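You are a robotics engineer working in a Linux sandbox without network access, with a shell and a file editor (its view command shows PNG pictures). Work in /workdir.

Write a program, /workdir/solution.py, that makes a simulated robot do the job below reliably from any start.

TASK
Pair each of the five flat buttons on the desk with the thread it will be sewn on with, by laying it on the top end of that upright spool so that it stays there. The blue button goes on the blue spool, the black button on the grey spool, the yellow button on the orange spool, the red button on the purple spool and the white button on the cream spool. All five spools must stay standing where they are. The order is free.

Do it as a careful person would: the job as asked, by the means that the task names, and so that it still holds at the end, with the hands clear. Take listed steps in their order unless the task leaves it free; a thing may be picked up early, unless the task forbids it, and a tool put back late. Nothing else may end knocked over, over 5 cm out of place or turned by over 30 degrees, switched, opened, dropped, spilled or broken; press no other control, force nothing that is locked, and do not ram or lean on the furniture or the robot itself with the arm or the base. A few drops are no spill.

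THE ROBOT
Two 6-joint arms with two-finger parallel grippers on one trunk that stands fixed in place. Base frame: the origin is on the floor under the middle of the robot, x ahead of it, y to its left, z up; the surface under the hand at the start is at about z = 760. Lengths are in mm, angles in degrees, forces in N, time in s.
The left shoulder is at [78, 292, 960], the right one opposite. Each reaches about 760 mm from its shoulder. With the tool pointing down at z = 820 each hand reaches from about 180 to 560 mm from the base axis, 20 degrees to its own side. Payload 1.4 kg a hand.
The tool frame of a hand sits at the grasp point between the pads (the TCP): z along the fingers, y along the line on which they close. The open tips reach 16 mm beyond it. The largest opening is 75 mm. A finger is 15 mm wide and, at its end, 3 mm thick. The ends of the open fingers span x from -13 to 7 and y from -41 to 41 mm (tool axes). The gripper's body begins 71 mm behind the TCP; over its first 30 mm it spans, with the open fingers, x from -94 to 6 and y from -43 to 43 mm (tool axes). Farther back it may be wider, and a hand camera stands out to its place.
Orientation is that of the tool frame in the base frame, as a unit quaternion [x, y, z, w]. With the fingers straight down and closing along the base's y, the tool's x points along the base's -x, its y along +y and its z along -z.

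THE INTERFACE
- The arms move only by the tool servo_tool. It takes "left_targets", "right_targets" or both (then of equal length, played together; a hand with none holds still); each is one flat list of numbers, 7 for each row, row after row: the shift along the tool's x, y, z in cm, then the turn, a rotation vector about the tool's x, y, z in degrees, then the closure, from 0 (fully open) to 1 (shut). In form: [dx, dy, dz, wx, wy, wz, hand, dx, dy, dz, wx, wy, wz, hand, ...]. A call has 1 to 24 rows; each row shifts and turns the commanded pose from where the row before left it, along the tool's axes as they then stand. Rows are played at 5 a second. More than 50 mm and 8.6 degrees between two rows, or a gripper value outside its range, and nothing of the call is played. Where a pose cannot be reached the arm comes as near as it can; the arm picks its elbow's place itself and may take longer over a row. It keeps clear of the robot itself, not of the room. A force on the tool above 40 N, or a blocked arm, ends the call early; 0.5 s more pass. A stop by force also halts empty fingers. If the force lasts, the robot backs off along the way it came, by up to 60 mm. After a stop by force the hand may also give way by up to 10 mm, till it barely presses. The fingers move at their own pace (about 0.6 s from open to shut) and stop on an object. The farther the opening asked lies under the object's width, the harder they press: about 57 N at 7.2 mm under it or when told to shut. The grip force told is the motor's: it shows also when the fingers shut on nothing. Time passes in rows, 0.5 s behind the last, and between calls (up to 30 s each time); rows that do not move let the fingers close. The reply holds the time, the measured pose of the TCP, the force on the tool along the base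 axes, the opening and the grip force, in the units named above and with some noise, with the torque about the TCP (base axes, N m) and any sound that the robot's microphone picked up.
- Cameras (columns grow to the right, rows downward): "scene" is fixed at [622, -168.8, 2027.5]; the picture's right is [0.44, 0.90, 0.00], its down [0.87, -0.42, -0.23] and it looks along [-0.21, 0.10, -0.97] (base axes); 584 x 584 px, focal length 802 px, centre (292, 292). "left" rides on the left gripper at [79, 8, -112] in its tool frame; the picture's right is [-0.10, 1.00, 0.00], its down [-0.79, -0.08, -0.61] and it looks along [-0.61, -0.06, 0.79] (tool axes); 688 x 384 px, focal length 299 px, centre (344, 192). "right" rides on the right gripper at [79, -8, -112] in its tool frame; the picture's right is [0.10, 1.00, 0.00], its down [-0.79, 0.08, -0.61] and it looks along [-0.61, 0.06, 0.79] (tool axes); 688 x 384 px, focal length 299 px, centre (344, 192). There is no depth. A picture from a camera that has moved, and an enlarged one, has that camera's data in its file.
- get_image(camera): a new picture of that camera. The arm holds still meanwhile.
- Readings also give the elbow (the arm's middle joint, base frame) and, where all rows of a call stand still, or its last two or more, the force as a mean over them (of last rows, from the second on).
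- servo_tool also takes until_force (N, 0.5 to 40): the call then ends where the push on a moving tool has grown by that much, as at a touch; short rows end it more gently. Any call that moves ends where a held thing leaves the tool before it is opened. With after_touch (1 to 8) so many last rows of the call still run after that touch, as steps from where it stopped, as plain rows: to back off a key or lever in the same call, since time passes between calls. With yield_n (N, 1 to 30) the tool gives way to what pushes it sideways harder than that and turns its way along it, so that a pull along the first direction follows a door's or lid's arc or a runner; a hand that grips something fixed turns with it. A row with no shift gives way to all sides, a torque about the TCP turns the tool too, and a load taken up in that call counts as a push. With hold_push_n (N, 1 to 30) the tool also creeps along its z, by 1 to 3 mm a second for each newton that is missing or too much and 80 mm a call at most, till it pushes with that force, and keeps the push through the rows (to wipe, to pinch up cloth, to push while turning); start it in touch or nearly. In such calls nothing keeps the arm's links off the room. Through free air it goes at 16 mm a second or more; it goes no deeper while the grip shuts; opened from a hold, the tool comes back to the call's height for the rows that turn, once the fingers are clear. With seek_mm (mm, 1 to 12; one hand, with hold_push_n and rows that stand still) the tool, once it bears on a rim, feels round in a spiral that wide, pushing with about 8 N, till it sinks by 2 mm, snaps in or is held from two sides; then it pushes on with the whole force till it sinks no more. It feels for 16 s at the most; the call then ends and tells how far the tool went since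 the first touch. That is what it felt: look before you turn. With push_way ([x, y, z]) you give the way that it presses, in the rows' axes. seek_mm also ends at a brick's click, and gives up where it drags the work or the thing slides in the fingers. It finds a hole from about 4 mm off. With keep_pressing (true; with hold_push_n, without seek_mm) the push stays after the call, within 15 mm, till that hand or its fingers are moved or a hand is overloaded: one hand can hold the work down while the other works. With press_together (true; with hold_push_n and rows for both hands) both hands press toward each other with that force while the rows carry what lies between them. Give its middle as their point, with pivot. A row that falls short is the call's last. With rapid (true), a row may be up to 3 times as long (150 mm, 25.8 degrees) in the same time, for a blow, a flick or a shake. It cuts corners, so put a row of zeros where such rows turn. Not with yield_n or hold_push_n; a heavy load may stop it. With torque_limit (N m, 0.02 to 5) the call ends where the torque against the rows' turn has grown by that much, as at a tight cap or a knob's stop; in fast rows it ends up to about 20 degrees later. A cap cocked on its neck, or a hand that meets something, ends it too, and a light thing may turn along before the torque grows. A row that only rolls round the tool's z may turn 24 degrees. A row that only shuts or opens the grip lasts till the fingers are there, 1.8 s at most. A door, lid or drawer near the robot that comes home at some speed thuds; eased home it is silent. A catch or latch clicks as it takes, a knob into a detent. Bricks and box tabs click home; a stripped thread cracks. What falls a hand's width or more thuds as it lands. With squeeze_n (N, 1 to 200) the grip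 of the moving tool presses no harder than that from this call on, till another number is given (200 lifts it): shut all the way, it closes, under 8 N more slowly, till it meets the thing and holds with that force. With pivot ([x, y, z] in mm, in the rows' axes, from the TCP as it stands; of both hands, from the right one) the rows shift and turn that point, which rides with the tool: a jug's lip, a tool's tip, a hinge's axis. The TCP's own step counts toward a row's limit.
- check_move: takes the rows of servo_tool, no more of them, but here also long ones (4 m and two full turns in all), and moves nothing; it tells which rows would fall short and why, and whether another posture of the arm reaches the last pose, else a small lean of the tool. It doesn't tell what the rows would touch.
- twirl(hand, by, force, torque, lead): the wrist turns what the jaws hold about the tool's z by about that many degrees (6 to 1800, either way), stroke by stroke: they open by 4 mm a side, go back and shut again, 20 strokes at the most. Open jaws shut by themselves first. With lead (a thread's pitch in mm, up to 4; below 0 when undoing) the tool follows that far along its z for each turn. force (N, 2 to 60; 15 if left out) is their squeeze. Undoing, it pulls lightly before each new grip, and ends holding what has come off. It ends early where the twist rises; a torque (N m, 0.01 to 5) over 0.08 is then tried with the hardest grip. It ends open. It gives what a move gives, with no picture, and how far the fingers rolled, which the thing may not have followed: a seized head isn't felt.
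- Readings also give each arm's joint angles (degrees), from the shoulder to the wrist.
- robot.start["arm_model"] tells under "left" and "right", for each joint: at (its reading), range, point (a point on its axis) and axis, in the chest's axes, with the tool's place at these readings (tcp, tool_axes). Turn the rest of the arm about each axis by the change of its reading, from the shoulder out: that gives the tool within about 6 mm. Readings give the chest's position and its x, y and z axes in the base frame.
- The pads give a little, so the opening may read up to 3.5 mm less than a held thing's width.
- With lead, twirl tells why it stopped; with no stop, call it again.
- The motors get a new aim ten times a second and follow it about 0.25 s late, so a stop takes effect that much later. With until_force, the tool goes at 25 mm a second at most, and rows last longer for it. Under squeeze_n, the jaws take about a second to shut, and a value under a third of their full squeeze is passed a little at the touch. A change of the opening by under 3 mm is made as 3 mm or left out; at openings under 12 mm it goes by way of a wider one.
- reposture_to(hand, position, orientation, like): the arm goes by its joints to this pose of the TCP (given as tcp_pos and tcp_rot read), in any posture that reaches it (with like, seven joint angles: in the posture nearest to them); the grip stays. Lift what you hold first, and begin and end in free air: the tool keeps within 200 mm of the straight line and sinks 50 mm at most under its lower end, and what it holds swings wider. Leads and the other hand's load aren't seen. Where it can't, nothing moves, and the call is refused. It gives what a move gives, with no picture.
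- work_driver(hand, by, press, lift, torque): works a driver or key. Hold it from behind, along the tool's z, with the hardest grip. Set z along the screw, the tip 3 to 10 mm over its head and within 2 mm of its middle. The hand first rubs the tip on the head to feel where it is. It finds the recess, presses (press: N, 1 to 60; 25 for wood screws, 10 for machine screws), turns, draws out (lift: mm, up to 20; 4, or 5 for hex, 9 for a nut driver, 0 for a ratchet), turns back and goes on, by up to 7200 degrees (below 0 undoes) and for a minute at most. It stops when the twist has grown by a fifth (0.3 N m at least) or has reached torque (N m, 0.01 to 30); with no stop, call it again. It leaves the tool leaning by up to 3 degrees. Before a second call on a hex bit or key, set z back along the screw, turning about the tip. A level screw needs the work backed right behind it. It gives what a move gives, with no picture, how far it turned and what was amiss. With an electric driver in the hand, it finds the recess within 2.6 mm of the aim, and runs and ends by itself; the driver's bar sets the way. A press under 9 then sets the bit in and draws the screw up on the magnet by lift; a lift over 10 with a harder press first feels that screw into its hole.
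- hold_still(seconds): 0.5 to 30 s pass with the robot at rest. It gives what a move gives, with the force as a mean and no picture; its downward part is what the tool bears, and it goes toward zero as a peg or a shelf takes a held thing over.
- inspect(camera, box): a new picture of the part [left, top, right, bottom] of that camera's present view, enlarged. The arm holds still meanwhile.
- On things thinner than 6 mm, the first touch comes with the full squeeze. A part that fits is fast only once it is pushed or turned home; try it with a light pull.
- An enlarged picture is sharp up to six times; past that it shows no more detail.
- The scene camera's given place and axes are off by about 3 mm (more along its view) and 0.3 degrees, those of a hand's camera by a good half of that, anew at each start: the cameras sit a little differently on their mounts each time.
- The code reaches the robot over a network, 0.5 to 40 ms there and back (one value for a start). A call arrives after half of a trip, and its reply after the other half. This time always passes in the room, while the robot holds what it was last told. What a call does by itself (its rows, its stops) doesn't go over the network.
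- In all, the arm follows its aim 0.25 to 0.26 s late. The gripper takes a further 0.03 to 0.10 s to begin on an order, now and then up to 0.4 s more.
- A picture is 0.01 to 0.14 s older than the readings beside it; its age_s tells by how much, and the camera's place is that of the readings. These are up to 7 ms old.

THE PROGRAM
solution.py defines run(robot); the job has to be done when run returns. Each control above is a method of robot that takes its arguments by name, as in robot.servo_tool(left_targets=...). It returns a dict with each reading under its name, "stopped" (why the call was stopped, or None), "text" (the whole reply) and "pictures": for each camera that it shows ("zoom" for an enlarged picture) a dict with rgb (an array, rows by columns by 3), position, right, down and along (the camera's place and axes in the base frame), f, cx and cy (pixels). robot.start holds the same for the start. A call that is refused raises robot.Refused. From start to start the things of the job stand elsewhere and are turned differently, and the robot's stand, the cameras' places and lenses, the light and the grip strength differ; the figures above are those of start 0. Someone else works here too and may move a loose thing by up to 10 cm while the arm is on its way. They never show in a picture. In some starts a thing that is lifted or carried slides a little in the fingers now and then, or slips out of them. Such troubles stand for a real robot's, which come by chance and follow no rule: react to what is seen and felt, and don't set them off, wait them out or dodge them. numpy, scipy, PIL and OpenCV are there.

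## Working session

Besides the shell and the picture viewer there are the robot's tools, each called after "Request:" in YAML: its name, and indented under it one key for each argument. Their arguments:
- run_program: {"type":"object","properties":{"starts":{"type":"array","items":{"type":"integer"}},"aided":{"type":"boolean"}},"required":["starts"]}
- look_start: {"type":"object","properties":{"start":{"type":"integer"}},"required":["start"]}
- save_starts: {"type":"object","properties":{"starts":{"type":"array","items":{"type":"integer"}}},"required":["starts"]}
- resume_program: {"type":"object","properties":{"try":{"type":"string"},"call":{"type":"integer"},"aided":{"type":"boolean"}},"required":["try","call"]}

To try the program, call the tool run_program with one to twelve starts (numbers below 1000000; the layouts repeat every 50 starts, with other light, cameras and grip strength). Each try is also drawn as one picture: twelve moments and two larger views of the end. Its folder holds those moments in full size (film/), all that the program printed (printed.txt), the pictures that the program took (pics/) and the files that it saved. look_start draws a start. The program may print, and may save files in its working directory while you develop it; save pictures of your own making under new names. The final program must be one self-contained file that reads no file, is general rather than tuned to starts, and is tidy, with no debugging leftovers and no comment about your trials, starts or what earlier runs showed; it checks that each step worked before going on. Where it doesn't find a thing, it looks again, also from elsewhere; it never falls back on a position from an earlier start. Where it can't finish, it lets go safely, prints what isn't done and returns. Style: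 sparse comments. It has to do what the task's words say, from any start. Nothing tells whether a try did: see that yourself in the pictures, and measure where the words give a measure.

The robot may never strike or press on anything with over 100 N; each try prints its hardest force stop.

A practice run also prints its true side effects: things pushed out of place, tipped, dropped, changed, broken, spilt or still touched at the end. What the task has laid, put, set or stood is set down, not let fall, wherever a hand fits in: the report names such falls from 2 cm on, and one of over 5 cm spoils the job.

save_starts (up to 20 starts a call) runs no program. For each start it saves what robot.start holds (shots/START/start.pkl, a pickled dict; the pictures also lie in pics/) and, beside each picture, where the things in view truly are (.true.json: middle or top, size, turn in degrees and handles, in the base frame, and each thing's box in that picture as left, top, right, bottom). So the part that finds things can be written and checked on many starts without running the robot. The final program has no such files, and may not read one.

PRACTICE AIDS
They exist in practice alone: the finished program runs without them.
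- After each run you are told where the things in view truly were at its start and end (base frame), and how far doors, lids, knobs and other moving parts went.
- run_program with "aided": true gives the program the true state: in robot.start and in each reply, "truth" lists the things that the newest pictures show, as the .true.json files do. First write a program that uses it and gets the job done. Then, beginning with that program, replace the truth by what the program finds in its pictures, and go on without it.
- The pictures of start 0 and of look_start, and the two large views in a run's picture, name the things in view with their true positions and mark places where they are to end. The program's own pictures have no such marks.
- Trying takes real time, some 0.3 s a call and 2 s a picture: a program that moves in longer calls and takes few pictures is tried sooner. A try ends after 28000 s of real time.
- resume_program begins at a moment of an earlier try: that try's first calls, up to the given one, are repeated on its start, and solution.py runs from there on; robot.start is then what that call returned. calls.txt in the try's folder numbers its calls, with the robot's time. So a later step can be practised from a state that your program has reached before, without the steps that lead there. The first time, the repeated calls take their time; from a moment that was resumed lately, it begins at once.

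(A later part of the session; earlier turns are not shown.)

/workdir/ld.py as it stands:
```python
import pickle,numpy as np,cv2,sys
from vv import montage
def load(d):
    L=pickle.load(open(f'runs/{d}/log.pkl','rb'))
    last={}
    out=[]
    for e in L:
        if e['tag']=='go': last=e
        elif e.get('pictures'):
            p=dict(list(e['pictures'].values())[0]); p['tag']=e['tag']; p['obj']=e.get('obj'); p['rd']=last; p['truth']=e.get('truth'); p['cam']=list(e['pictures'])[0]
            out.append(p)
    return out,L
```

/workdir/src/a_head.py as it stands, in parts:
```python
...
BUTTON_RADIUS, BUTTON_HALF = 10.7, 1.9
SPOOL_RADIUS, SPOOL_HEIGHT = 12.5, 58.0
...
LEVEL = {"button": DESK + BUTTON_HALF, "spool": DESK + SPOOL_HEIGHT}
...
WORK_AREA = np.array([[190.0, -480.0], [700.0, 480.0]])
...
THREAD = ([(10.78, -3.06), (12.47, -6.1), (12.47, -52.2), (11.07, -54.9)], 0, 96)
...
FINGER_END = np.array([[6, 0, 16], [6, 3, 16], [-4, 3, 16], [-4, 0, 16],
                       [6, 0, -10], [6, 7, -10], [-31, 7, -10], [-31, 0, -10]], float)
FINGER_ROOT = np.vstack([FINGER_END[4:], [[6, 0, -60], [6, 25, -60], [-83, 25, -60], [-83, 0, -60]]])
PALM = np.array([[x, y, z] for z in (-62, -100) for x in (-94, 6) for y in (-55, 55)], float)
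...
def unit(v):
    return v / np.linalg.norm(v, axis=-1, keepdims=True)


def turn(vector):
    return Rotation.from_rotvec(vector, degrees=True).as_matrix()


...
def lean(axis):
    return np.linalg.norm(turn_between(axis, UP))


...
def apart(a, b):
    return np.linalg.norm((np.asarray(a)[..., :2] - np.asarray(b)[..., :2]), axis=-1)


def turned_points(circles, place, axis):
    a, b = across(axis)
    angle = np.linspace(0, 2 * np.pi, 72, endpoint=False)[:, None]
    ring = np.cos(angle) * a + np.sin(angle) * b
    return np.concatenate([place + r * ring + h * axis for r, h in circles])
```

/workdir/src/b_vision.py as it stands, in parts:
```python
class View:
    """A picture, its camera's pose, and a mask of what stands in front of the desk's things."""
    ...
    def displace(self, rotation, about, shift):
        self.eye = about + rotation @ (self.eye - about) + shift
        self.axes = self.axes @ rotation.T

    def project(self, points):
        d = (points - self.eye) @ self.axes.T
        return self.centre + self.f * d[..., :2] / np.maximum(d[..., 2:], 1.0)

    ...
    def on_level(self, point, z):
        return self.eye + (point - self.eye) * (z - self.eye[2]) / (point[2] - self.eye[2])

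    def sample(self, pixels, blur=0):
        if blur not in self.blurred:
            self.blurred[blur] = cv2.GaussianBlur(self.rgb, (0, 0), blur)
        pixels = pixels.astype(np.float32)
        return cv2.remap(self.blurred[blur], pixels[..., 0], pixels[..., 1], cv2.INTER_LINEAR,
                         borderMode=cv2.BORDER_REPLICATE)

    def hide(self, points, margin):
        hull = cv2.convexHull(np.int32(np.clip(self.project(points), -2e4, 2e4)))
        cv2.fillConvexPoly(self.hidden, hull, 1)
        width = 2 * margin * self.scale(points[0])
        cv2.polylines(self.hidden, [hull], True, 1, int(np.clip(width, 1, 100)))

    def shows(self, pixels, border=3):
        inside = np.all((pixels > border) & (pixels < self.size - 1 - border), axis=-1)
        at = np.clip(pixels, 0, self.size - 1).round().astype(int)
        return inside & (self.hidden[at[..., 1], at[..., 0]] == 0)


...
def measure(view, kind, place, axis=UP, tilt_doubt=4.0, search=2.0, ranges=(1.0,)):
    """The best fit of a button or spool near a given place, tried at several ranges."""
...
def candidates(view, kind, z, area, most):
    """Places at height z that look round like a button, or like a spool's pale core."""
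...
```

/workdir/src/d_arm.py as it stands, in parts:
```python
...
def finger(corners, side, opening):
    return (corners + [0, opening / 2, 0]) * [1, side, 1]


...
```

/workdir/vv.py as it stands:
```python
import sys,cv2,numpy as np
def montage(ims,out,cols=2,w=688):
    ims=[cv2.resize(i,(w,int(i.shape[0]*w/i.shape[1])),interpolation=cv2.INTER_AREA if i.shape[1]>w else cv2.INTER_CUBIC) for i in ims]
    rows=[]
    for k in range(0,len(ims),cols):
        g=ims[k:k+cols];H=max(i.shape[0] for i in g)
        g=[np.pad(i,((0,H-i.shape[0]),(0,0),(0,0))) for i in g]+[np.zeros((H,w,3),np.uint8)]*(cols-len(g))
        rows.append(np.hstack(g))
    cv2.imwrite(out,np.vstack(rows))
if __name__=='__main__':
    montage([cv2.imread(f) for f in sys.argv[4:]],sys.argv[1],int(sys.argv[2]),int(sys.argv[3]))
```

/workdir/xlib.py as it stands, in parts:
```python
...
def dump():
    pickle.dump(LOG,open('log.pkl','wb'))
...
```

```bash
cd /workdir; cat > src/c_find.py <<'E'
def colour_of(view, sighting):
    """Brightness, redness and yellowness of a thing against the grey desk around it."""
    def pixels_at(circles, place):
        pixels = view.project(turned_points(circles, place, sighting.axis))
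        return view.sample(pixels[None])[0][view.shows(pixels)] + 4

    def middling(colours, key, low, high):
        order = np.argsort(key)
        return colours[order[int(low * len(order)):int(high * len(order)) + 1]].mean(axis=0)

    if sighting.kind == "button":
        own = pixels_at([(r, 1.3) for r in (6, 7, 8, 8.7, 9.4)], sighting.place)
        around = pixels_at([(r, -BUTTON_HALF) for r in (17, 22, 28)], sighting.place)
        share = (0.1, 0.45)  # glare only ever makes a button paler
    else:
        own = pixels_at([(r, -3.1) for r in (8.5, 9.3, 10)], sighting.place)
        around = pixels_at([(r, -SPOOL_HEIGHT) for r in (22, 30, 40)], sighting.place)
        share = (0.15, 0.55)
    if min(len(own), len(around)) < 20:
        return None
    grey = around[np.argsort(np.ptp(np.log(around), axis=1))[:len(around) * 2 // 3]]
    r, g, b = np.log(middling(own, own.min(axis=1), *share) / middling(grey, grey.sum(axis=1), 0.4, 0.8))
    return np.array([max(r, g, b), r - g, g - b])


def sightings(view, area):
    found = []
    for guess in candidates(view, "spool", LEVEL["spool"], area, 8):
        s = measure(view, "spool", guess, ranges=(0.95, 1, 1.05))
        s.colour = colour_of(view, s)
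        found.append(s)
    for s in found:
        if s.support[0] > 0.6 and s.support[2] > 0.5:
            view.hide(turned_points(THREAD[0], s.place, s.axis), 0.5)
    for guess in candidates(view, "button", LEVEL["button"], area, 8):
        s = measure(view, "button", guess, search=1.5, ranges=(0.94, 1, 1.06))
        s.colour = colour_of(view, s)
        found.append(s)
    return found


E
cat > t7.py <<'E'
import pickle,sys,time,glob
exec(open('src/a_head.py').read()+open('src/b_vision.py').read()+open('src/c_find.py').read()+open('src/d_arm.py').read())
from ld import load
def tr(T):
    o={'button':[],'spool':[]}
    for t in T:
        k='button' if t['name']=='button' else 'spool' if t['name']=='thread spool' and t['centre'][2]>785 else None
        if k and not any(apart(t['centre'],x)<3 for x in o[k]): o[k].append(np.array(t['centre']))
    return o
R=[]
def do(p,T,src,st,fix=None,rd=None):
    v=View(p)
    if rd is not None:
        for side in(-1,1):
            for c in(FINGER_END,FINGER_ROOT): v.hide(rd[0]+finger(c,side,rd[2])@rd[1].T,1.5)
        v.hide(rd[0]+PALM@rd[1].T,2)
    if fix is not None: v.displace(turn(fix[3:]),v.eye,fix[:3])
    for s in sightings(v,WORK_AREA):
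        G=np.array(T[s.kind]); q=v.on_level(s.place,LEVEL[s.kind]); d=apart(G,q); i=d.argmin() if d.min()<(14 if fix is None else 6) and len(G)==5 else -1
        R.append(dict(src=src,st=st,kind=s.kind,i=i,q=q,sup=s.support,vis=s.visible,merit=s.merit,col=s.colour,scale=s.scale,rr=np.linalg.norm(s.place-v.eye)/np.linalg.norm(q-v.eye),lean=lean(s.axis),elev=np.degrees(np.arcsin(-unit(q-v.eye)[2]))))
G=pickle.load(open('cal.pkl','rb'))
for st in(0,1,3,4,12,16):
    P,L=load(f'006_start{st}'); T=tr(P[0]['truth'])
    for p in P[1:4]: do(p,T,'scene',st)
    for g in G:
        if g['st']==st and g['n']>=3:
            h=g['cam'];rd=(np.array(g['rd'][h+'_tcp_pos']),Rotation.from_quat(g['rd'][h+'_tcp_rot']).as_matrix(),g['rd'][h+'_opening'])
            do(P[g['i']],T,'hand',st,g['x'],rd)
for f in glob.glob('runs/008_*/sv.pkl'):
    d=pickle.load(open(f,'rb')); T=tr(d['truth'])
    for p in d['pics'][1:]: do(p,T,'scene',int(f.split('start')[1].split('/')[0]))
pickle.dump(R,open('sg.pkl','wb'))
E
cat > t8.py <<'E'
import pickle,numpy as np
np.set_printoptions(suppress=True,precision=2,linewidth=200)
R=pickle.load(open('sg.pkl','rb'))
for src in('scene','hand'):
  for kind in('button','spool'):
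    S=[r for r in R if r['src']==src and r['kind']==kind and r['col'] is not None]
    f=lambda r:[*r['sup'],r['merit'],r['rr'],r['lean'],min(r['vis'])]
    ok=lambda r:r['sup'][0]>.6 and r['sup'][-1]>.5 and min(r['vis'])>.5
    t=[r for r in S if r['i']>=0]; print(src,kind,'true',len(t),'pass',sum(map(ok,t)),'support,merit,rr,lean,vis'); print(np.percentile([f(r) for r in t if min(r['vis'])>.5],[0,3,50,97],axis=0))
    F=sorted([r for r in S if r['i']<0 and ok(r)],key=lambda r:-r['sup'].min()); print('false passing',len(F))
    for r in F[:5]: print('  ',r['st'],r['q'].round(),np.array(f(r)),r['col'])
    for i in range(5):
        c=np.array([r['col'] for r in t if r['i']==i and ok(r)]); print('  col',i,len(c),*np.percentile(c,[0,50,100],axis=0).T)
E
time python3 t7.py; python3 t8.py
```

```text
scene button true 144 pass 142 support,merit,rr,lean,vis
[[0.62 0.31 0.98 0.06 0.52]
 [0.72 0.4  0.99 0.15 0.64]
 [0.98 0.69 1.04 0.8  1.  ]
 [1.   0.83 1.17 2.35 1.  ]]
false passing 29
   1 [ 560. -159.  762.] [0.82 0.15 1.01 0.11 0.7 ] [-0.99 -0.03 -0.01]
   4 [ 491. -241.  762.] [0.79 0.16 1.18 0.03 0.67] [-0.84 -0.03 -0.02]
   4 [479. 227. 762.] [0.77 0.13 1.18 0.09 0.61] [-0.85 -0.03 -0.01]
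   1 [ 561. -158.  762.] [0.76 0.18 1.   0.08 0.7 ] [-0.96 -0.03 -0.02]
   4 [489. 148. 762.] [0.75 0.14 1.12 0.15 0.69] [-0.81 -0.02 -0.02]
  col 0 22 [0.06 0.13 0.18] [-0.78 -0.63 -0.46] [-0.74 -0.7  -0.62]
  col 1 35 [-1.24 -0.62 -0.02] [-0.1  -0.05 -0.03] [-0.15 -0.12 -0.06]
  col 2 29 [0.36 0.42 0.58] [0.09 0.14 0.16] [0.29 0.97 1.55]
  col 3 34 [0.08 0.12 0.28] [0.45 0.92 1.51] [-0.08 -0.04  0.03]
  col 4 22 [0.46 0.52 0.58] [-0.04 -0.03 -0.02] [-0.07 -0.06 -0.05]
scene spool true 117 pass 112 support,merit,rr,lean,vis
[[0.21 0.33 0.3  0.14 1.   0.04 0.52]
 [0.67 1.   0.74 0.45 1.   0.09 0.73]
 [0.95 1.   0.98 0.63 1.01 0.33 1.  ]
 [1.   1.   1.   0.75 1.02 0.78 1.  ]]
false passing 0
  col 0 19 [-0.45 -0.41 -0.26] [-0.45 -0.41 -0.31] [-0.77 -0.74 -0.68]
  col 1 29 [-0.62 -0.53 -0.39] [-0.07 -0.05 -0.04] [-0.11 -0.1  -0.09]
  col 2 21 [-0.25 -0.14 -0.09] [0.56 0.58 0.61] [0.57 0.66 0.79]
  col 3 26 [-0.62 -0.51 -0.38] [0.29 0.35 0.39] [-0.84 -0.78 -0.73]
  col 4 17 [-0.22 -0.13 -0.02] [0.01 0.02 0.02] [0.08 0.1  0.12]
hand button true 232 pass 232 support,merit,rr,lean,vis
[[0.69 0.35 0.95 0.08 0.53]
 [0.77 0.41 0.99 0.18 0.67]
 [0.97 0.64 1.01 1.25 1.  ]
 [1.   0.75 1.18 5.   1.  ]]
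false passing 252
   0 [ 411. -142.  762.] [1.   0.71 1.15 4.24 1.  ] [-0.81 -0.05 -0.09]
   0 [ 395. -247.  762.] [1.   0.7  1.19 4.9  1.  ] [ 0.09 -0.36 -0.54]
   1 [667. 398. 762.] [1.   0.42 1.12 1.26 0.58] [-0.28 -0.05 -0.02]
   1 [578.  42. 762.] [1.   0.68 1.09 2.5  1.  ] [-0.32 -0.02  0.  ]
   1 [590.  29. 762.] [1.   0.68 1.02 2.65 1.  ] [-0.36 -0.02  0.01]
  col 0 39 [0.   0.17 0.25] [-0.95 -0.62 -0.34] [-0.77 -0.69 -0.55]
  col 1 47 [-1.3  -1.02 -0.76] [-0.12 -0.08 -0.04] [-0.19 -0.15 -0.11]
  col 2 63 [0.21 0.45 0.52] [0.12 0.15 0.17] [0.87 1.34 1.68]
  col 3 51 [-0.25  0.17  0.23] [0.89 1.29 1.58] [-0.11 -0.05  0.02]
  col 4 32 [0.37 0.51 0.66] [-0.04 -0.03 -0.02] [-0.08 -0.06 -0.05]
hand spool true 336 pass 282 support,merit,rr,lean,vis
[[0.35 0.08 0.1  0.18 0.88 0.01 0.52]
 [0.47 0.28 0.68 0.32 0.99 0.05 0.6 ]
 [0.85 0.71 0.91 0.53 1.01 0.5  1.  ]
 [1.   1.   1.   0.69 1.04 2.6  1.  ]]
false passing 14
   16 [523. 174. 818.] [0.92 0.71 0.89 0.59 0.93 6.99 1.  ] [-0.38  0.26 -0.63]
   16 [662.  12. 818.] [0.83 0.71 0.96 0.55 0.79 6.75 1.  ] [-0.09  0.41  0.42]
   0 [486. -58. 818.] [0.62 0.58 0.57 0.34 0.96 4.32 1.  ] [0.12 0.11 0.45]
   1 [569. -91. 818.] [0.62 0.42 0.51 0.29 1.03 1.12 1.  ] [-0.52  0.18  0.87]
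   0 [467.  -2. 818.] [0.88 0.39 0.95 0.53 1.14 3.72 0.85] [-0.1   0.47  0.43]
  col 0 40 [-0.75 -0.31 -0.16] [-0.43 -0.31  0.04] [-0.79 -0.69 -0.24]
  col 1 61 [-0.95 -0.4  -0.12] [-0.06 -0.04  0.04] [-0.12 -0.09  0.02]
  col 2 67 [-0.32 -0.09  0.03] [0.36 0.5  0.61] [0.26 0.48 0.73]
  col 3 61 [-0.83 -0.39 -0.22] [0.15 0.27 0.42] [-0.85 -0.64 -0.27]
  col 4 53 [-0.39 -0.03  0.12] [-0.    0.01  0.05] [0.03 0.08 0.12]
real	5m46.001s
user	5m28.679s
sys	0m18.579s
```

```bash
cd /workdir && ls && cat src/a_head.py src/b_vision.py
```

```text
an.py
an2.py
cal.pkl
cal.py
dv.py
e1.py
e2.py
e3.py
e4.py
e5.py
fit0.py
kin.py
ld.py
mont.py
pics
runs
sg.pkl
shots
show.py
solution.py
src
start0
t1.py
t2.py
t3.py
t4.py
t5.py
t6.py
t7.py
t8.py
v
vv.py
xlib.py
z.pkl
"""Lay each button on the top end of its spool.

The scene camera maps the desk. A hand's camera then measures, against that map, where the
hand truly is, and guides the last millimetres. Lengths are in mm, angles in degrees.
"""
from dataclasses import dataclass

import cv2
import numpy as np
from scipy.optimize import linear_sum_assignment
from scipy.spatial.transform import Rotation

PAIRS = {"blue": "blue", "black": "grey", "yellow": "orange", "red": "purple", "white": "cream"}

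UP = np.array([0.0, 0.0, 1.0])
DESK = 760.0
BUTTON_RADIUS, BUTTON_HALF = 10.7, 1.9
SPOOL_RADIUS, SPOOL_HEIGHT = 12.5, 58.0
# A button's place is its middle, a spool's the middle of its top end.
LEVEL = {"button": DESK + BUTTON_HALF, "spool": DESK + SPOOL_HEIGHT}
LAID = LEVEL["spool"] + BUTTON_HALF
WORK_AREA = np.array([[190.0, -480.0], [700.0, 480.0]])

# Outlines: circles as (radius, height), +1 / -1 if paler / darker inside, number of edge samples.
RIM = ([(9.4, -1.9), (10.73, -1.0), (10.6, 0.0), (10.14, 1.0), (9.2, 1.9)], 0, 64)
CORE = ([(6.81, 0.0), (6.81, -3.06)], 1, 48)
BORE = ([(5.46, 0.0)], -1, 24)
THREAD = ([(10.78, -3.06), (12.47, -6.1), (12.47, -52.2), (11.07, -54.9)], 0, 96)
SHAPE = {"button": [RIM], "spool": [CORE, BORE, THREAD]}

# Corners in the tool frame; a finger's y counts outward from its pad.
FINGER_END = np.array([[6, 0, 16], [6, 3, 16], [-4, 3, 16], [-4, 0, 16],
                       [6, 0, -10], [6, 7, -10], [-31, 7, -10], [-31, 0, -10]], float)
FINGER_ROOT = np.vstack([FINGER_END[4:], [[6, 0, -60], [6, 25, -60], [-83, 25, -60], [-83, 0, -60]]])
PALM = np.array([[x, y, z] for z in (-62, -100) for x in (-94, 6) for y in (-55, 55)], float)
FULL_OPENING = 75.0
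TRAVEL_HEIGHT = LAID + 42


class Setback(Exception):
    """A step did not work out; the job goes on from a new look at the desk."""


def unit(v):
    return v / np.linalg.norm(v, axis=-1, keepdims=True)


def turn(vector):
    return Rotation.from_rotvec(vector, degrees=True).as_matrix()


def turn_of(matrix):
    return Rotation.from_matrix(matrix).as_rotvec(degrees=True)


def turn_between(a, b):
    axis = np.cross(a, b)
    sine = np.linalg.norm(axis)
    return axis / max(sine, 1e-9) * np.degrees(np.arctan2(sine, a @ b))


def lean(axis):
    return np.linalg.norm(turn_between(axis, UP))


def across(axis):
    a = unit(np.cross([0, 1, 0] if abs(axis[1]) < 0.8 else [1, 0, 0], axis))
    return a, np.cross(axis, a)


def apart(a, b):
    return np.linalg.norm((np.asarray(a)[..., :2] - np.asarray(b)[..., :2]), axis=-1)


def turned_points(circles, place, axis):
    a, b = across(axis)
    angle = np.linspace(0, 2 * np.pi, 72, endpoint=False)[:, None]
    ring = np.cos(angle) * a + np.sin(angle) * b
    return np.concatenate([place + r * ring + h * axis for r, h in circles])


class View:
    """A picture, its camera's pose, and a mask of what stands in front of the desk's things."""

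    def __init__(self, picture):
        self.rgb = np.asarray(picture["rgb"], np.float32)
        self.eye = np.array(picture["position"], float)
        u, _, vt = np.linalg.svd(np.array([picture[k] for k in ("right", "down", "along")], float))
        self.axes = u @ vt
        self.f = picture["f"]
        self.centre = np.array([picture["cx"], picture["cy"]]) - 0.5
        self.size = np.array(self.rgb.shape[1::-1])
        self.hidden = np.zeros(self.rgb.shape[:2], np.uint8)
        self.blurred = {0: self.rgb}

    def displace(self, rotation, about, shift):
        self.eye = about + rotation @ (self.eye - about) + shift
        self.axes = self.axes @ rotation.T

    def project(self, points):
        d = (points - self.eye) @ self.axes.T
        return self.centre + self.f * d[..., :2] / np.maximum(d[..., 2:], 1.0)

    def scale(self, point):
        return self.f / max((point - self.eye) @ self.axes[2], 1.0)

    def on_level(self, point, z):
        return self.eye + (point - self.eye) * (z - self.eye[2]) / (point[2] - self.eye[2])

    def sample(self, pixels, blur=0):
        if blur not in self.blurred:
            self.blurred[blur] = cv2.GaussianBlur(self.rgb, (0, 0), blur)
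        pixels = pixels.astype(np.float32)
        return cv2.remap(self.blurred[blur], pixels[..., 0], pixels[..., 1], cv2.INTER_LINEAR,
                         borderMode=cv2.BORDER_REPLICATE)

    def hide(self, points, margin):
        hull = cv2.convexHull(np.int32(np.clip(self.project(points), -2e4, 2e4)))
        cv2.fillConvexPoly(self.hidden, hull, 1)
        width = 2 * margin * self.scale(points[0])
        cv2.polylines(self.hidden, [hull], True, 1, int(np.clip(width, 1, 100)))

    def shows(self, pixels, border=3):
        inside = np.all((pixels > border) & (pixels < self.size - 1 - border), axis=-1)
        at = np.clip(pixels, 0, self.size - 1).round().astype(int)
        return inside & (self.hidden[at[..., 1], at[..., 0]] == 0)


@dataclass
class Sighting:
    kind: str
    place: np.ndarray
    axis: np.ndarray
    spread: np.ndarray  # covariance of the place and of the axis' two tilts
    support: np.ndarray  # for each outline, the share of its visible part that lies on an edge
    visible: np.ndarray
    merit: float
    scale: float
    colour: np.ndarray = None  # cost of each colour name


def along_path(view, corners, count, closed=True):
    """Points spread evenly over a path in the picture, and the path's normals there."""
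    if closed:
        corners = np.vstack([corners, corners[:1]])
    pixels = view.project(corners)
    steps = np.diff(pixels, axis=0)
    length = np.r_[0, np.cumsum(np.linalg.norm(steps, axis=1))]
    at = (np.arange(count) + 0.5) * length[-1] / count
    points = np.stack([np.interp(at, length, corners[:, i]) for i in range(3)], axis=1)
    tangent = unit(steps[np.searchsorted(length, at) - 1])
    return points, tangent[:, ::-1] * [1, -1]


def silhouettes(view, shape, place, axis):
    for circles, sign, count in shape:
        points = turned_points(circles, place, axis)
        pixels = view.project(points)
        hull = cv2.convexHull(np.float32(pixels - pixels.mean(axis=0)), returnPoints=False)[:, 0]
        yield *along_path(view, points[hull], count), sign


def find_edges(view, pixels, normals, reach, sign):
    """Offset and strength of the likeliest edge along each normal."""
    blur = float(np.clip(round(reach / 2) / 2, 0.5, 4))
    offsets = np.linspace(-reach, reach, 33)
    step = offsets[1] - offsets[0]
    half = max(step, 0.6)
    out, side = normals[:, None], normals[:, None, ::-1] * [1, -1]
    line = pixels[:, None] + offsets[:, None] * out
    rise = sum(view.sample(line + s * side - half * out, blur) - view.sample(line + s * side + half * out, blur)
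               for s in (-1.2 * blur, 0, 1.2 * blur))
    rise *= 0.42 * np.hypot(blur, 0.6 * half) / half
    # Shadows change the brightness alone, so a change of hue counts for more.
    strength = np.sqrt(rise.mean(axis=2) ** 2 + 4 * rise.var(axis=2))
    if sign:
        strength *= sign * rise[..., 1:].sum(axis=2) > 0
    mid = strength[:, 1:-1]
    merit = (mid >= strength[:, :-2]) * (mid > strength[:, 2:]) * mid / (mid + 12)
    merit *= np.exp(-2 * (offsets[1:-1] / reach) ** 2)
    rows, best = np.arange(len(pixels)), merit.argmax(axis=1) + 1
    a, b, c = (strength[rows, best + i] for i in (-1, 0, 1))
    fine = np.clip((a - c) / (2 * np.minimum(a - 2 * b + c, -1e-6)), -0.5, 0.5)
    return offsets[best] + step * fine, b * (merit.max(axis=1) > 0)


def fit_outlines(view, kind, outlines, place, axis, tilt_doubt, search):
    """Shifts and tilts a model until its outlines lie on the picture's edges."""
    first_place, first_axis = place, axis
    prior = np.diag([30.0 ** -2] * 3 + [tilt_doubt ** -2] * 2)
    for round_, width in enumerate(np.maximum(search * np.array([1, 1, 0.7, 0.5, 0.3, 0, 0]), 0.7)):
        scale = view.scale(place)
        reach = max(width * scale, 2.0)
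        a, b = across(axis)
        slopes, misses, strengths, seen = [], [], [], []
        for points, normals, sign in outlines(place, axis):
            pixels = view.project(points)
            miss, strength = find_edges(view, pixels, normals, reach, sign)
            motions = [*np.eye(3), *(np.cross(np.radians(w), points - place) for w in (a, b))]
            slopes.append(np.stack([((view.project(points + 0.1 * m) - pixels) * normals).sum(axis=1) * 10
                                    for m in motions], axis=1))
            seen.append(view.shows(pixels))
            misses.append(miss)
            strengths.append(seen[-1] * strength)
        slope, miss, strength = map(np.concatenate, (slopes, misses, strengths))
        weight = strength ** 2 / (strength ** 2 + 36)
        noise = max(reach / 5, 0.4)
        back = turn_between(axis, first_axis)
        pull = prior @ np.r_[first_place - place, back @ a, back @ b]
        step = np.zeros(5)
        for _ in range(5):
            w = weight / (1 + ((miss - slope @ step) / noise) ** 2) ** (1 if round_ < 3 else 2) / (2 * noise) ** 2
            information = slope.T @ (slope * w[:, None]) + prior
            step = np.linalg.solve(information, slope.T @ (w * miss) + pull)
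        place, axis = place + step[:3], turn(step[3] * a + step[4] * b) @ axis
    close = max(0.2 * scale, 0.6)
    support = [np.sum((np.abs(m - s @ step) < close) & (e > 3)) / max(v.sum(), 1)
               for s, m, e, v in zip(slopes, misses, strengths, seen)]
    merit = np.mean(strength / (strength + 15) / (1 + ((miss - slope @ step) / close) ** 2))
    return Sighting(kind, place, axis, np.linalg.inv(information), np.array(support),
                    np.array([v.mean() for v in seen]), merit, scale)


def measure(view, kind, place, axis=UP, tilt_doubt=4.0, search=2.0, ranges=(1.0,)):
    """The best fit of a button or spool near a given place, tried at several ranges."""
    def outlines(p, a):
        return silhouettes(view, SHAPE[kind], p, a)

    fits = [fit_outlines(view, kind, outlines, view.eye + r * (place - view.eye), axis, tilt_doubt, search)
            for r in ranges]
    return max(fits, key=lambda s: s.merit)


def circle_kernel(radius, pitch, width):
    n = int((radius + 3 * width) / pitch)
    y, x = np.mgrid[-n:n + 1, -n:n + 1].astype(np.float32) * pitch
    kernel = np.exp(-0.5 * ((np.hypot(x, y) - radius) / width) ** 2)
    return kernel / kernel.sum(), np.arctan2(y, x)


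def candidates(view, kind, z, area, most):
    """Places at height z that look round like a button, or like a spool's pale core."""
    def correlate(image, kernel):
        return cv2.filter2D(image, -1, kernel, borderType=cv2.BORDER_CONSTANT)

    pitch = 0.5 if kind == "spool" else 0.8
    x, y = (np.arange(area[0][i], area[1][i], pitch) for i in (0, 1))
    grid = np.stack(np.broadcast_arrays(x[None, :], y[:, None], z), axis=-1)
    pixels = view.project(grid)
    shown = view.shows(pixels)
    if not shown.any():
        return []
    blur = min(round(view.scale(grid[shown].mean(axis=0)) * pitch) / 2, 3)
    plan = cv2.GaussianBlur(view.sample(pixels, blur), (0, 0), 0.8)
    gx, gy = (cv2.Sobel(plan, -1, *d) * shown[..., None] / (8 * pitch) for d in ((1, 0), (0, 1)))
    sizes, scores = (0.9, 1.0, 1.12), []
    if kind == "spool":
        gx, gy = gx[..., 1:].mean(axis=2), gy[..., 1:].mean(axis=2)
        norm = 2 * (np.hypot(gx, gy) + 2)
        for size in sizes:
            rings = [(sign, *circle_kernel(r * size, pitch, 0.45)) for r, sign in ((5.0, 1), (7.2, -1))]
            scores.append(sum(sign * (correlate(gx / norm, k * np.cos(t)) + correlate(gy / norm, k * np.sin(t)))
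                              for sign, k, t in rings))
    else:
        xx, yy, xy = ((a * b).mean(axis=2) for a, b in ((gx, gx), (gy, gy), (gx, gy)))
        norm = xx + yy + 3
        for size in sizes:
            k, t = circle_kernel(11 * size, pitch, 0.6)
            scores.append(correlate((xx - yy) / norm, k * np.cos(2 * t)) + correlate(2 * xy / norm, k * np.sin(2 * t)))
    score, size_at = np.max(scores, axis=0), np.argmax(scores, axis=0)
    found = []
    while len(found) < most and score.max() > (0.27 if kind == "spool" else 0.4):
        row, column = np.unravel_index(score.argmax(), score.shape)
        found.append(view.eye + (grid[row, column] - view.eye) / sizes[size_at[row, column]])
        cv2.circle(score, (int(column), int(row)), int(10 / pitch), 0, -1)
    return found
```

```bash
cd /workdir && cat src/c_find.py src/d_arm.py && cat e5.py && cat vv.py dv.py ld.py && cat t8.py
```

```text
def colour_of(view, sighting):
    """Brightness, redness and yellowness of a thing against the grey desk around it."""
    def pixels_at(circles, place):
        pixels = view.project(turned_points(circles, place, sighting.axis))
        return view.sample(pixels[None])[0][view.shows(pixels)] + 4

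    def middling(colours, key, low, high):
        order = np.argsort(key)
        return colours[order[int(low * len(order)):int(high * len(order)) + 1]].mean(axis=0)

    if sighting.kind == "button":
        own = pixels_at([(r, 1.3) for r in (6, 7, 8, 8.7, 9.4)], sighting.place)
        around = pixels_at([(r, -BUTTON_HALF) for r in (17, 22, 28)], sighting.place)
        share = (0.1, 0.45)  # glare only ever makes a button paler
    else:
        own = pixels_at([(r, -3.1) for r in (8.5, 9.3, 10)], sighting.place)
        around = pixels_at([(r, -SPOOL_HEIGHT) for r in (22, 30, 40)], sighting.place)
        share = (0.15, 0.55)
    if min(len(own), len(around)) < 20:
        return None
    grey = around[np.argsort(np.ptp(np.log(around), axis=1))[:len(around) * 2 // 3]]
    r, g, b = np.log(middling(own, own.min(axis=1), *share) / middling(grey, grey.sum(axis=1), 0.4, 0.8))
    return np.array([max(r, g, b), r - g, g - b])


def sightings(view, area):
    found = []
    for guess in candidates(view, "spool", LEVEL["spool"], area, 8):
        s = measure(view, "spool", guess, ranges=(0.95, 1, 1.05))
        s.colour = colour_of(view, s)
        found.append(s)
    for s in found:
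        if s.support[0] > 0.6 and s.support[2] > 0.5:
            view.hide(turned_points(THREAD[0], s.place, s.axis), 0.5)
    for guess in candidates(view, "button", LEVEL["button"], area, 8):
        s = measure(view, "button", guess, search=1.5, ranges=(0.94, 1, 1.06))
        s.colour = colour_of(view, s)
        found.append(s)
    return found


def attitude(heading, tilt):
    """The tool's axes with level pads and the fingers leaning forward from straight down."""
    return turn([0, 0, heading]) @ turn([0, 180 - tilt, 0])


def finger(corners, side, opening):
    return (corners + [0, opening / 2, 0]) * [1, side, 1]


class Arm:
    """One arm: its kinematics, its motions, and the error of its readings against the map."""

    JOINTS = [0, 1, 3, 4, 5, 6]
    DEAD_BAND = np.array([0.1, 0.5, 0.1, 0.1, 0.1, 0.1])

    def __init__(self, robot, side):
        self.robot, self.side = robot, side
        self.outward = 1 if side == "left" else -1
        start = robot.start
        model = {key: np.array(value) for key, value in start["arm_model"][side].items()}
        chest, chest_axes = np.array(start["chest position"]), np.array(start["chest axes"]).T
        self.zero, self.limits = model["at"][self.JOINTS], model["range"][self.JOINTS]
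        self.joint_axes = unit(model["axis"][self.JOINTS] @ chest_axes.T)
        self.joint_points = model["point"][self.JOINTS] @ chest_axes.T + chest
        self.zero_pose = (chest + chest_axes @ model["tcp"],
                          Rotation.from_matrix(chest_axes @ model["tool_axes"].T).as_matrix())
        self.take_reading(start)
        self.aim, self.gap = self.reading, FULL_OPENING
        camera, (p, r) = View(start["pictures"][side]), self.reading
        self.camera_place, self.camera_axes = r.T @ (camera.eye - p), camera.axes @ r
        self.lag, self.pushed = np.zeros(6), np.zeros(6)
        self.shift, self.twist = np.zeros(3), np.eye(3)
        self.doubt = np.diag([8.0 ** 2] * 3 + [3.0 ** 2] * 3)
        self.finger_shift = np.zeros(3)
        self.held = None  # place and axis of the held button in the tool frame
        self.parked = False

    def take_reading(self, reply):
        self.reading = (np.array(reply[f"{self.side}_tcp_pos"], float),
                        Rotation.from_quat(reply[f"{self.side}_tcp_rot"]).as_matrix())
        self.joints = np.array(reply[f"{self.side}_joint angles"], float)[self.JOINTS]
        self.opening = reply[f"{self.side}_opening"]

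    @property
    def rotation(self):
        return self.reading[1] @ self.twist

    def to_map(self, points):
        return self.reading[0] + self.shift + points @ self.rotation.T

    def to_tool(self, points):
        return (points - self.reading[0] - self.shift) @ self.rotation

    def reading_for(self, point, place, rotation):
        """What the arm reads when a point of the tool is at this place on the map."""
        return place - rotation @ point - self.shift, rotation @ self.twist.T

    def correct(self, error, doubt):
        self.shift = self.shift + error[:3]
        self.twist = self.reading[1].T @ turn(error[3:]) @ self.rotation
        self.doubt = doubt

    def forward(self, joints):
        r, t, axes, points = np.eye(3), np.zeros(3), [], []
        for axis, point, angle in zip(self.joint_axes, self.joint_points, joints - self.zero):
            axes.append(r @ axis)
            points.append(r @ point + t)
            step = turn(axes[-1] * angle)
            r, t = step @ r, step @ (t - points[-1]) + points[-1]
        p = r @ self.zero_pose[0] + t
        return p, r @ self.zero_pose[1], np.vstack([np.cross(np.radians(axes), p - points).T, np.transpose(axes)])

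    def inverse(self, p, r, joints):
        for _ in range(25):
            at, facing, slope = self.forward(joints)
            miss = np.r_[p - at, turn_of(r @ facing.T)]
            if np.abs(miss).max() < 0.002:
                return joints
            step = np.linalg.lstsq(slope, miss, rcond=None)[0]
            joints = joints + step / max(1, np.abs(step).max() / 20)
        return None

    def bearing(self, place):
        d = place - self.joint_points[0]
        return np.degrees(np.arctan2(d[1], d[0]))

    def posture(self, point, place, rotation):
        """Joint angles for a pose, or None if it lies near a limit or needs a straight arm."""
        seed = np.array([-self.outward * self.bearing(place), 25, 95, 30, 90, 0])
        joints = self.inverse(*self.reading_for(point, place, rotation), seed)
        if joints is None or joints[2] < 32 or np.any(np.abs(joints - self.limits.mean(axis=1))
                                                      > np.ptp(self.limits, axis=1) / 2 - 4):
            return None
        return joints

    def play(self, rows, **options):
        closure = float(np.clip(1 - self.gap / FULL_OPENING, 0, 1))
        targets = [float(value) for row in rows for value in (*row, closure)]
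        before = self.reading
        reply = self.robot.servo_tool(**{f"{self.side}_targets": targets}, **options)
        self.take_reading(reply)
        self.parked = False
        moved = np.linalg.norm(self.reading[0] - before[0])
        turned = np.linalg.norm(turn_of(self.reading[1] @ before[1].T))
        sideways = unit(np.cross(UP, self.reading[0] - self.joint_points[0]))
        drift, swivel = 0.25 + 0.02 * moved + 0.06 * turned, 0.15 + 0.004 * moved + 0.03 * turned
        self.doubt = self.doubt + np.diag([drift ** 2] * 3 + [swivel ** 2] * 3)
        self.doubt[:3, :3] += 2.0 ** 2 * np.outer(sideways, sideways)  # play in the first joint
        if reply["stopped"]:
            self.aim, self.lag = self.reading, np.zeros(6)
            raise Setback(f"the {self.side} arm was stopped: {reply['stopped']}")

    def glide(self, p, r, pace):
        """Shifts the commanded pose along a line, easing in and out; pace is in mm a row."""
        p0, r0 = self.aim
        spin = turn_of(r0.T @ r)
        count = int(np.ceil(1.5 * max(np.linalg.norm(p - p0) / pace, np.linalg.norm(spin) / 8, 0.1)))
        if count > 24:
            self.glide((p0 + p) / 2, r0 @ turn(spin / 2), pace)
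            return self.glide(p, r, pace)
        s = np.linspace(0, 1, count + 1)
        s = s * s * (3 - 2 * s)
        rows = [[*(r0 @ turn(spin * a)).T @ (p - p0) * (b - a) / 10, *spin * (b - a)] for a, b in zip(s, s[1:])]
        self.aim = p, r
        self.play(rows)

    def travel(self, point, place, rotation, pace=45):
        self.lag, self.pushed = np.zeros(6), np.zeros(6)
        self.glide(*self.reading_for(point, place, rotation), pace)

    def step(self, point, place, rotation, pace=12, learn=0.7):
        """A short move, aimed beyond its goal by what the joints' friction will take."""
        now = self.inverse(*self.reading, self.joints)
        goal = self.inverse(*self.reading_for(point, place, rotation), self.joints)
        if now is None or goal is None:
            raise Setback(f"the {self.side} arm cannot reach {np.round(place)}")
        self.pushed = np.where(np.abs(goal - now) > 0.12, np.sign(goal - now), self.pushed)
        self.glide(*self.forward(goal + self.lag + self.pushed * self.DEAD_BAND)[:2], pace)
        now = self.inverse(*self.reading, self.joints)
        if now is not None:
            self.lag = np.clip(self.lag + learn * (goal - now), -1.2, 1.2)

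    def settle(self, point, place, rotation, within=1.0, tries=6):
        for _ in range(tries):
            self.step(point, place, rotation)
            if np.linalg.norm(self.to_map(point) - place) < within:
                return

    def set_gap(self, gap, **options):
        self.gap = gap
        self.play([[0] * 6] * 2, **options)

    def tip(self):
        """The middle between the fingers' lowest corners, in the tool frame."""
        return FINGER_END[0] + self.finger_shift

    def rise(self):
        """Lifts the fingers straight up to where they clear the spools."""
        tip = self.to_map(self.tip())
        if tip[2] < TRAVEL_HEIGHT - 12:
            self.step(self.tip(), np.r_[tip[:2], TRAVEL_HEIGHT], self.rotation, pace=20, learn=0)

    def park(self):
        if not self.parked:
            self.rise()
            self.gap = FULL_OPENING
            tip = self.to_map(self.tip())
            if tip[2] < 900 and abs(tip[1]) < 400:
                self.travel(self.tip(), np.r_[tip[:2] + 0.2 * (self.joint_points[0] - tip)[:2], 910], self.rotation)
            self.travel(self.tip(), np.array([225, 500 * self.outward, 960]), attitude(50 * self.outward, 0))
            self.parked = True

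    def look(self, middle=None, span=None):
        """A picture in the map's frame with the hand masked; enlarged to a span round a place if given."""
        if middle is None:
            picture = self.robot.get_image(camera=self.side)["pictures"][self.side]
        else:
            whole = self.robot.start["pictures"][self.side]
            x, y, depth = self.camera_axes @ (self.to_tool(middle) - self.camera_place)
            size = np.array(whole["rgb"].shape[1::-1])
            half = size / 2 * np.clip(whole["f"] * span / max(depth, 50) / size[1], 1 / 6, 1)
            centre = np.clip([whole["cx"], whole["cy"]] + whole["f"] * np.array([x, y]) / max(depth, 50),
                             half, size - half)
            box = [float(value) for value in (*(centre - half), *(centre + half))]
            picture = self.robot.inspect(camera=self.side, box=box)["pictures"]["zoom"]
        view = View(picture)
        r = view.axes.T @ self.camera_axes
        self.reading = view.eye - r @ self.camera_place, r
        view.displace(self.rotation @ r.T, self.reading[0], self.shift)
        for side in (-1, 1):
            for corners in (FINGER_END, FINGER_ROOT):
                view.hide(self.to_map(finger(corners, side, self.opening) + self.finger_shift), 0.7)
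        view.hide(self.to_map(PALM), 2)
        return view


import pickle
def run(robot):
    A=[Arm(robot,s) for s in('left','right')]
    for a in A: a.park()
    r=robot.get_image(camera='scene'); whole=View(r['pictures']['scene']); pics=[r['pictures']['scene']]
    x,y=(np.arange(WORK_AREA[0,i],WORK_AREA[1,i],20) for i in(0,1))
    px=whole.project(np.array([[a,b,790] for a in x for b in y])); px=px[whole.shows(px)]
    half=whole.size[0]/2/2.4; margin=45*whole.scale(np.array([450,0,790]))
    lo,hi=np.maximum(px.min(0)-margin,0)+half,np.minimum(px.max(0)+margin,whole.size)-half
    n=np.ceil(np.maximum(hi-lo,0)/(2*half-2*margin)).astype(int)+1
    for u in np.linspace(lo[0],hi[0],n[0]):
        for v in np.linspace(lo[1],hi[1],n[1]):
            if (np.abs(px-[u,v]).max(1)<half-margin).any():
                pics.append(robot.inspect(camera='scene',box=[u-half,v-half,u+half,v+half])['pictures']['zoom'])
    truth=r['truth']
    hand=[]
    for a in A:
        a.travel(a.tip(),np.array([400,a.outward*170,880]),attitude(-15*a.outward,15))
        rr=robot.get_image(camera=a.side); truth=truth+rr['truth']
        hand.append((a.side,rr['pictures'][a.side],robot.inspect(camera=a.side,box=[229,106,459,234])['pictures']['zoom'],a.reading,a.opening))
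        a.park()
    pickle.dump(dict(pics=pics,truth=truth,hand=hand),open('sv.pkl','wb'))
import sys,cv2,numpy as np
def montage(ims,out,cols=2,w=688):
    ims=[cv2.resize(i,(w,int(i.shape[0]*w/i.shape[1])),interpolation=cv2.INTER_AREA if i.shape[1]>w else cv2.INTER_CUBIC) for i in ims]
    rows=[]
    for k in range(0,len(ims),cols):
        g=ims[k:k+cols];H=max(i.shape[0] for i in g)
        g=[np.pad(i,((0,H-i.shape[0]),(0,0),(0,0))) for i in g]+[np.zeros((H,w,3),np.uint8)]*(cols-len(g))
        rows.append(np.hstack(g))
    cv2.imwrite(out,np.vstack(rows))
if __name__=='__main__':
    montage([cv2.imread(f) for f in sys.argv[4:]],sys.argv[1],int(sys.argv[2]),int(sys.argv[3]))
def draw(v,s,w=None,gain=1.8,out=300):
    c=v.project(s.place-(0 if s.kind=='button' else 20)*s.axis); w=w or (16 if s.kind=='button' else 40)*s.scale; z=out/2/w
    M=np.array([[z,0,out/2-z*c[0]],[0,z,out/2-z*c[1]]])
    im=cv2.warpAffine(np.clip(v.rgb[:,:,::-1]*gain,0,255).astype(np.uint8),M,(out,out),flags=cv2.INTER_CUBIC)
    for pts,nor,sg in silhouettes(v,SHAPE[s.kind],s.place,s.axis):
        u=v.project(pts)
        for p,ok in zip(u@M[:,:2].T+M[:,2],v.shows(u)): cv2.circle(im,(int(p[0]*8),int(p[1]*8)),7,(0,255,0) if ok else (0,0,255),-1,cv2.LINE_AA,3)
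    return im
import pickle,numpy as np,cv2,sys
from vv import montage
def load(d):
    L=pickle.load(open(f'runs/{d}/log.pkl','rb'))
    last={}
    out=[]
    for e in L:
        if e['tag']=='go': last=e
        elif e.get('pictures'):
            p=dict(list(e['pictures'].values())[0]); p['tag']=e['tag']; p['obj']=e.get('obj'); p['rd']=last; p['truth']=e.get('truth'); p['cam']=list(e['pictures'])[0]
            out.append(p)
    return out,L
import pickle,numpy as np
np.set_printoptions(suppress=True,precision=2,linewidth=200)
R=pickle.load(open('sg.pkl','rb'))
for src in('scene','hand'):
  for kind in('button','spool'):
    S=[r for r in R if r['src']==src and r['kind']==kind and r['col'] is not None]
    f=lambda r:[*r['sup'],r['merit'],r['rr'],r['lean'],min(r['vis'])]
    ok=lambda r:r['sup'][0]>.6 and r['sup'][-1]>.5 and min(r['vis'])>.5
    t=[r for r in S if r['i']>=0]; print(src,kind,'true',len(t),'pass',sum(map(ok,t)),'support,merit,rr,lean,vis'); print(np.percentile([f(r) for r in t if min(r['vis'])>.5],[0,3,50,97],axis=0))
    F=sorted([r for r in S if r['i']<0 and ok(r)],key=lambda r:-r['sup'].min()); print('false passing',len(F))
    for r in F[:5]: print('  ',r['st'],r['q'].round(),np.array(f(r)),r['col'])
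    for i in range(5):
        c=np.array([r['col'] for r in t if r['i']==i and ok(r)]); print('  col',i,len(c),*np.percentile(c,[0,50,100],axis=0).T)
```

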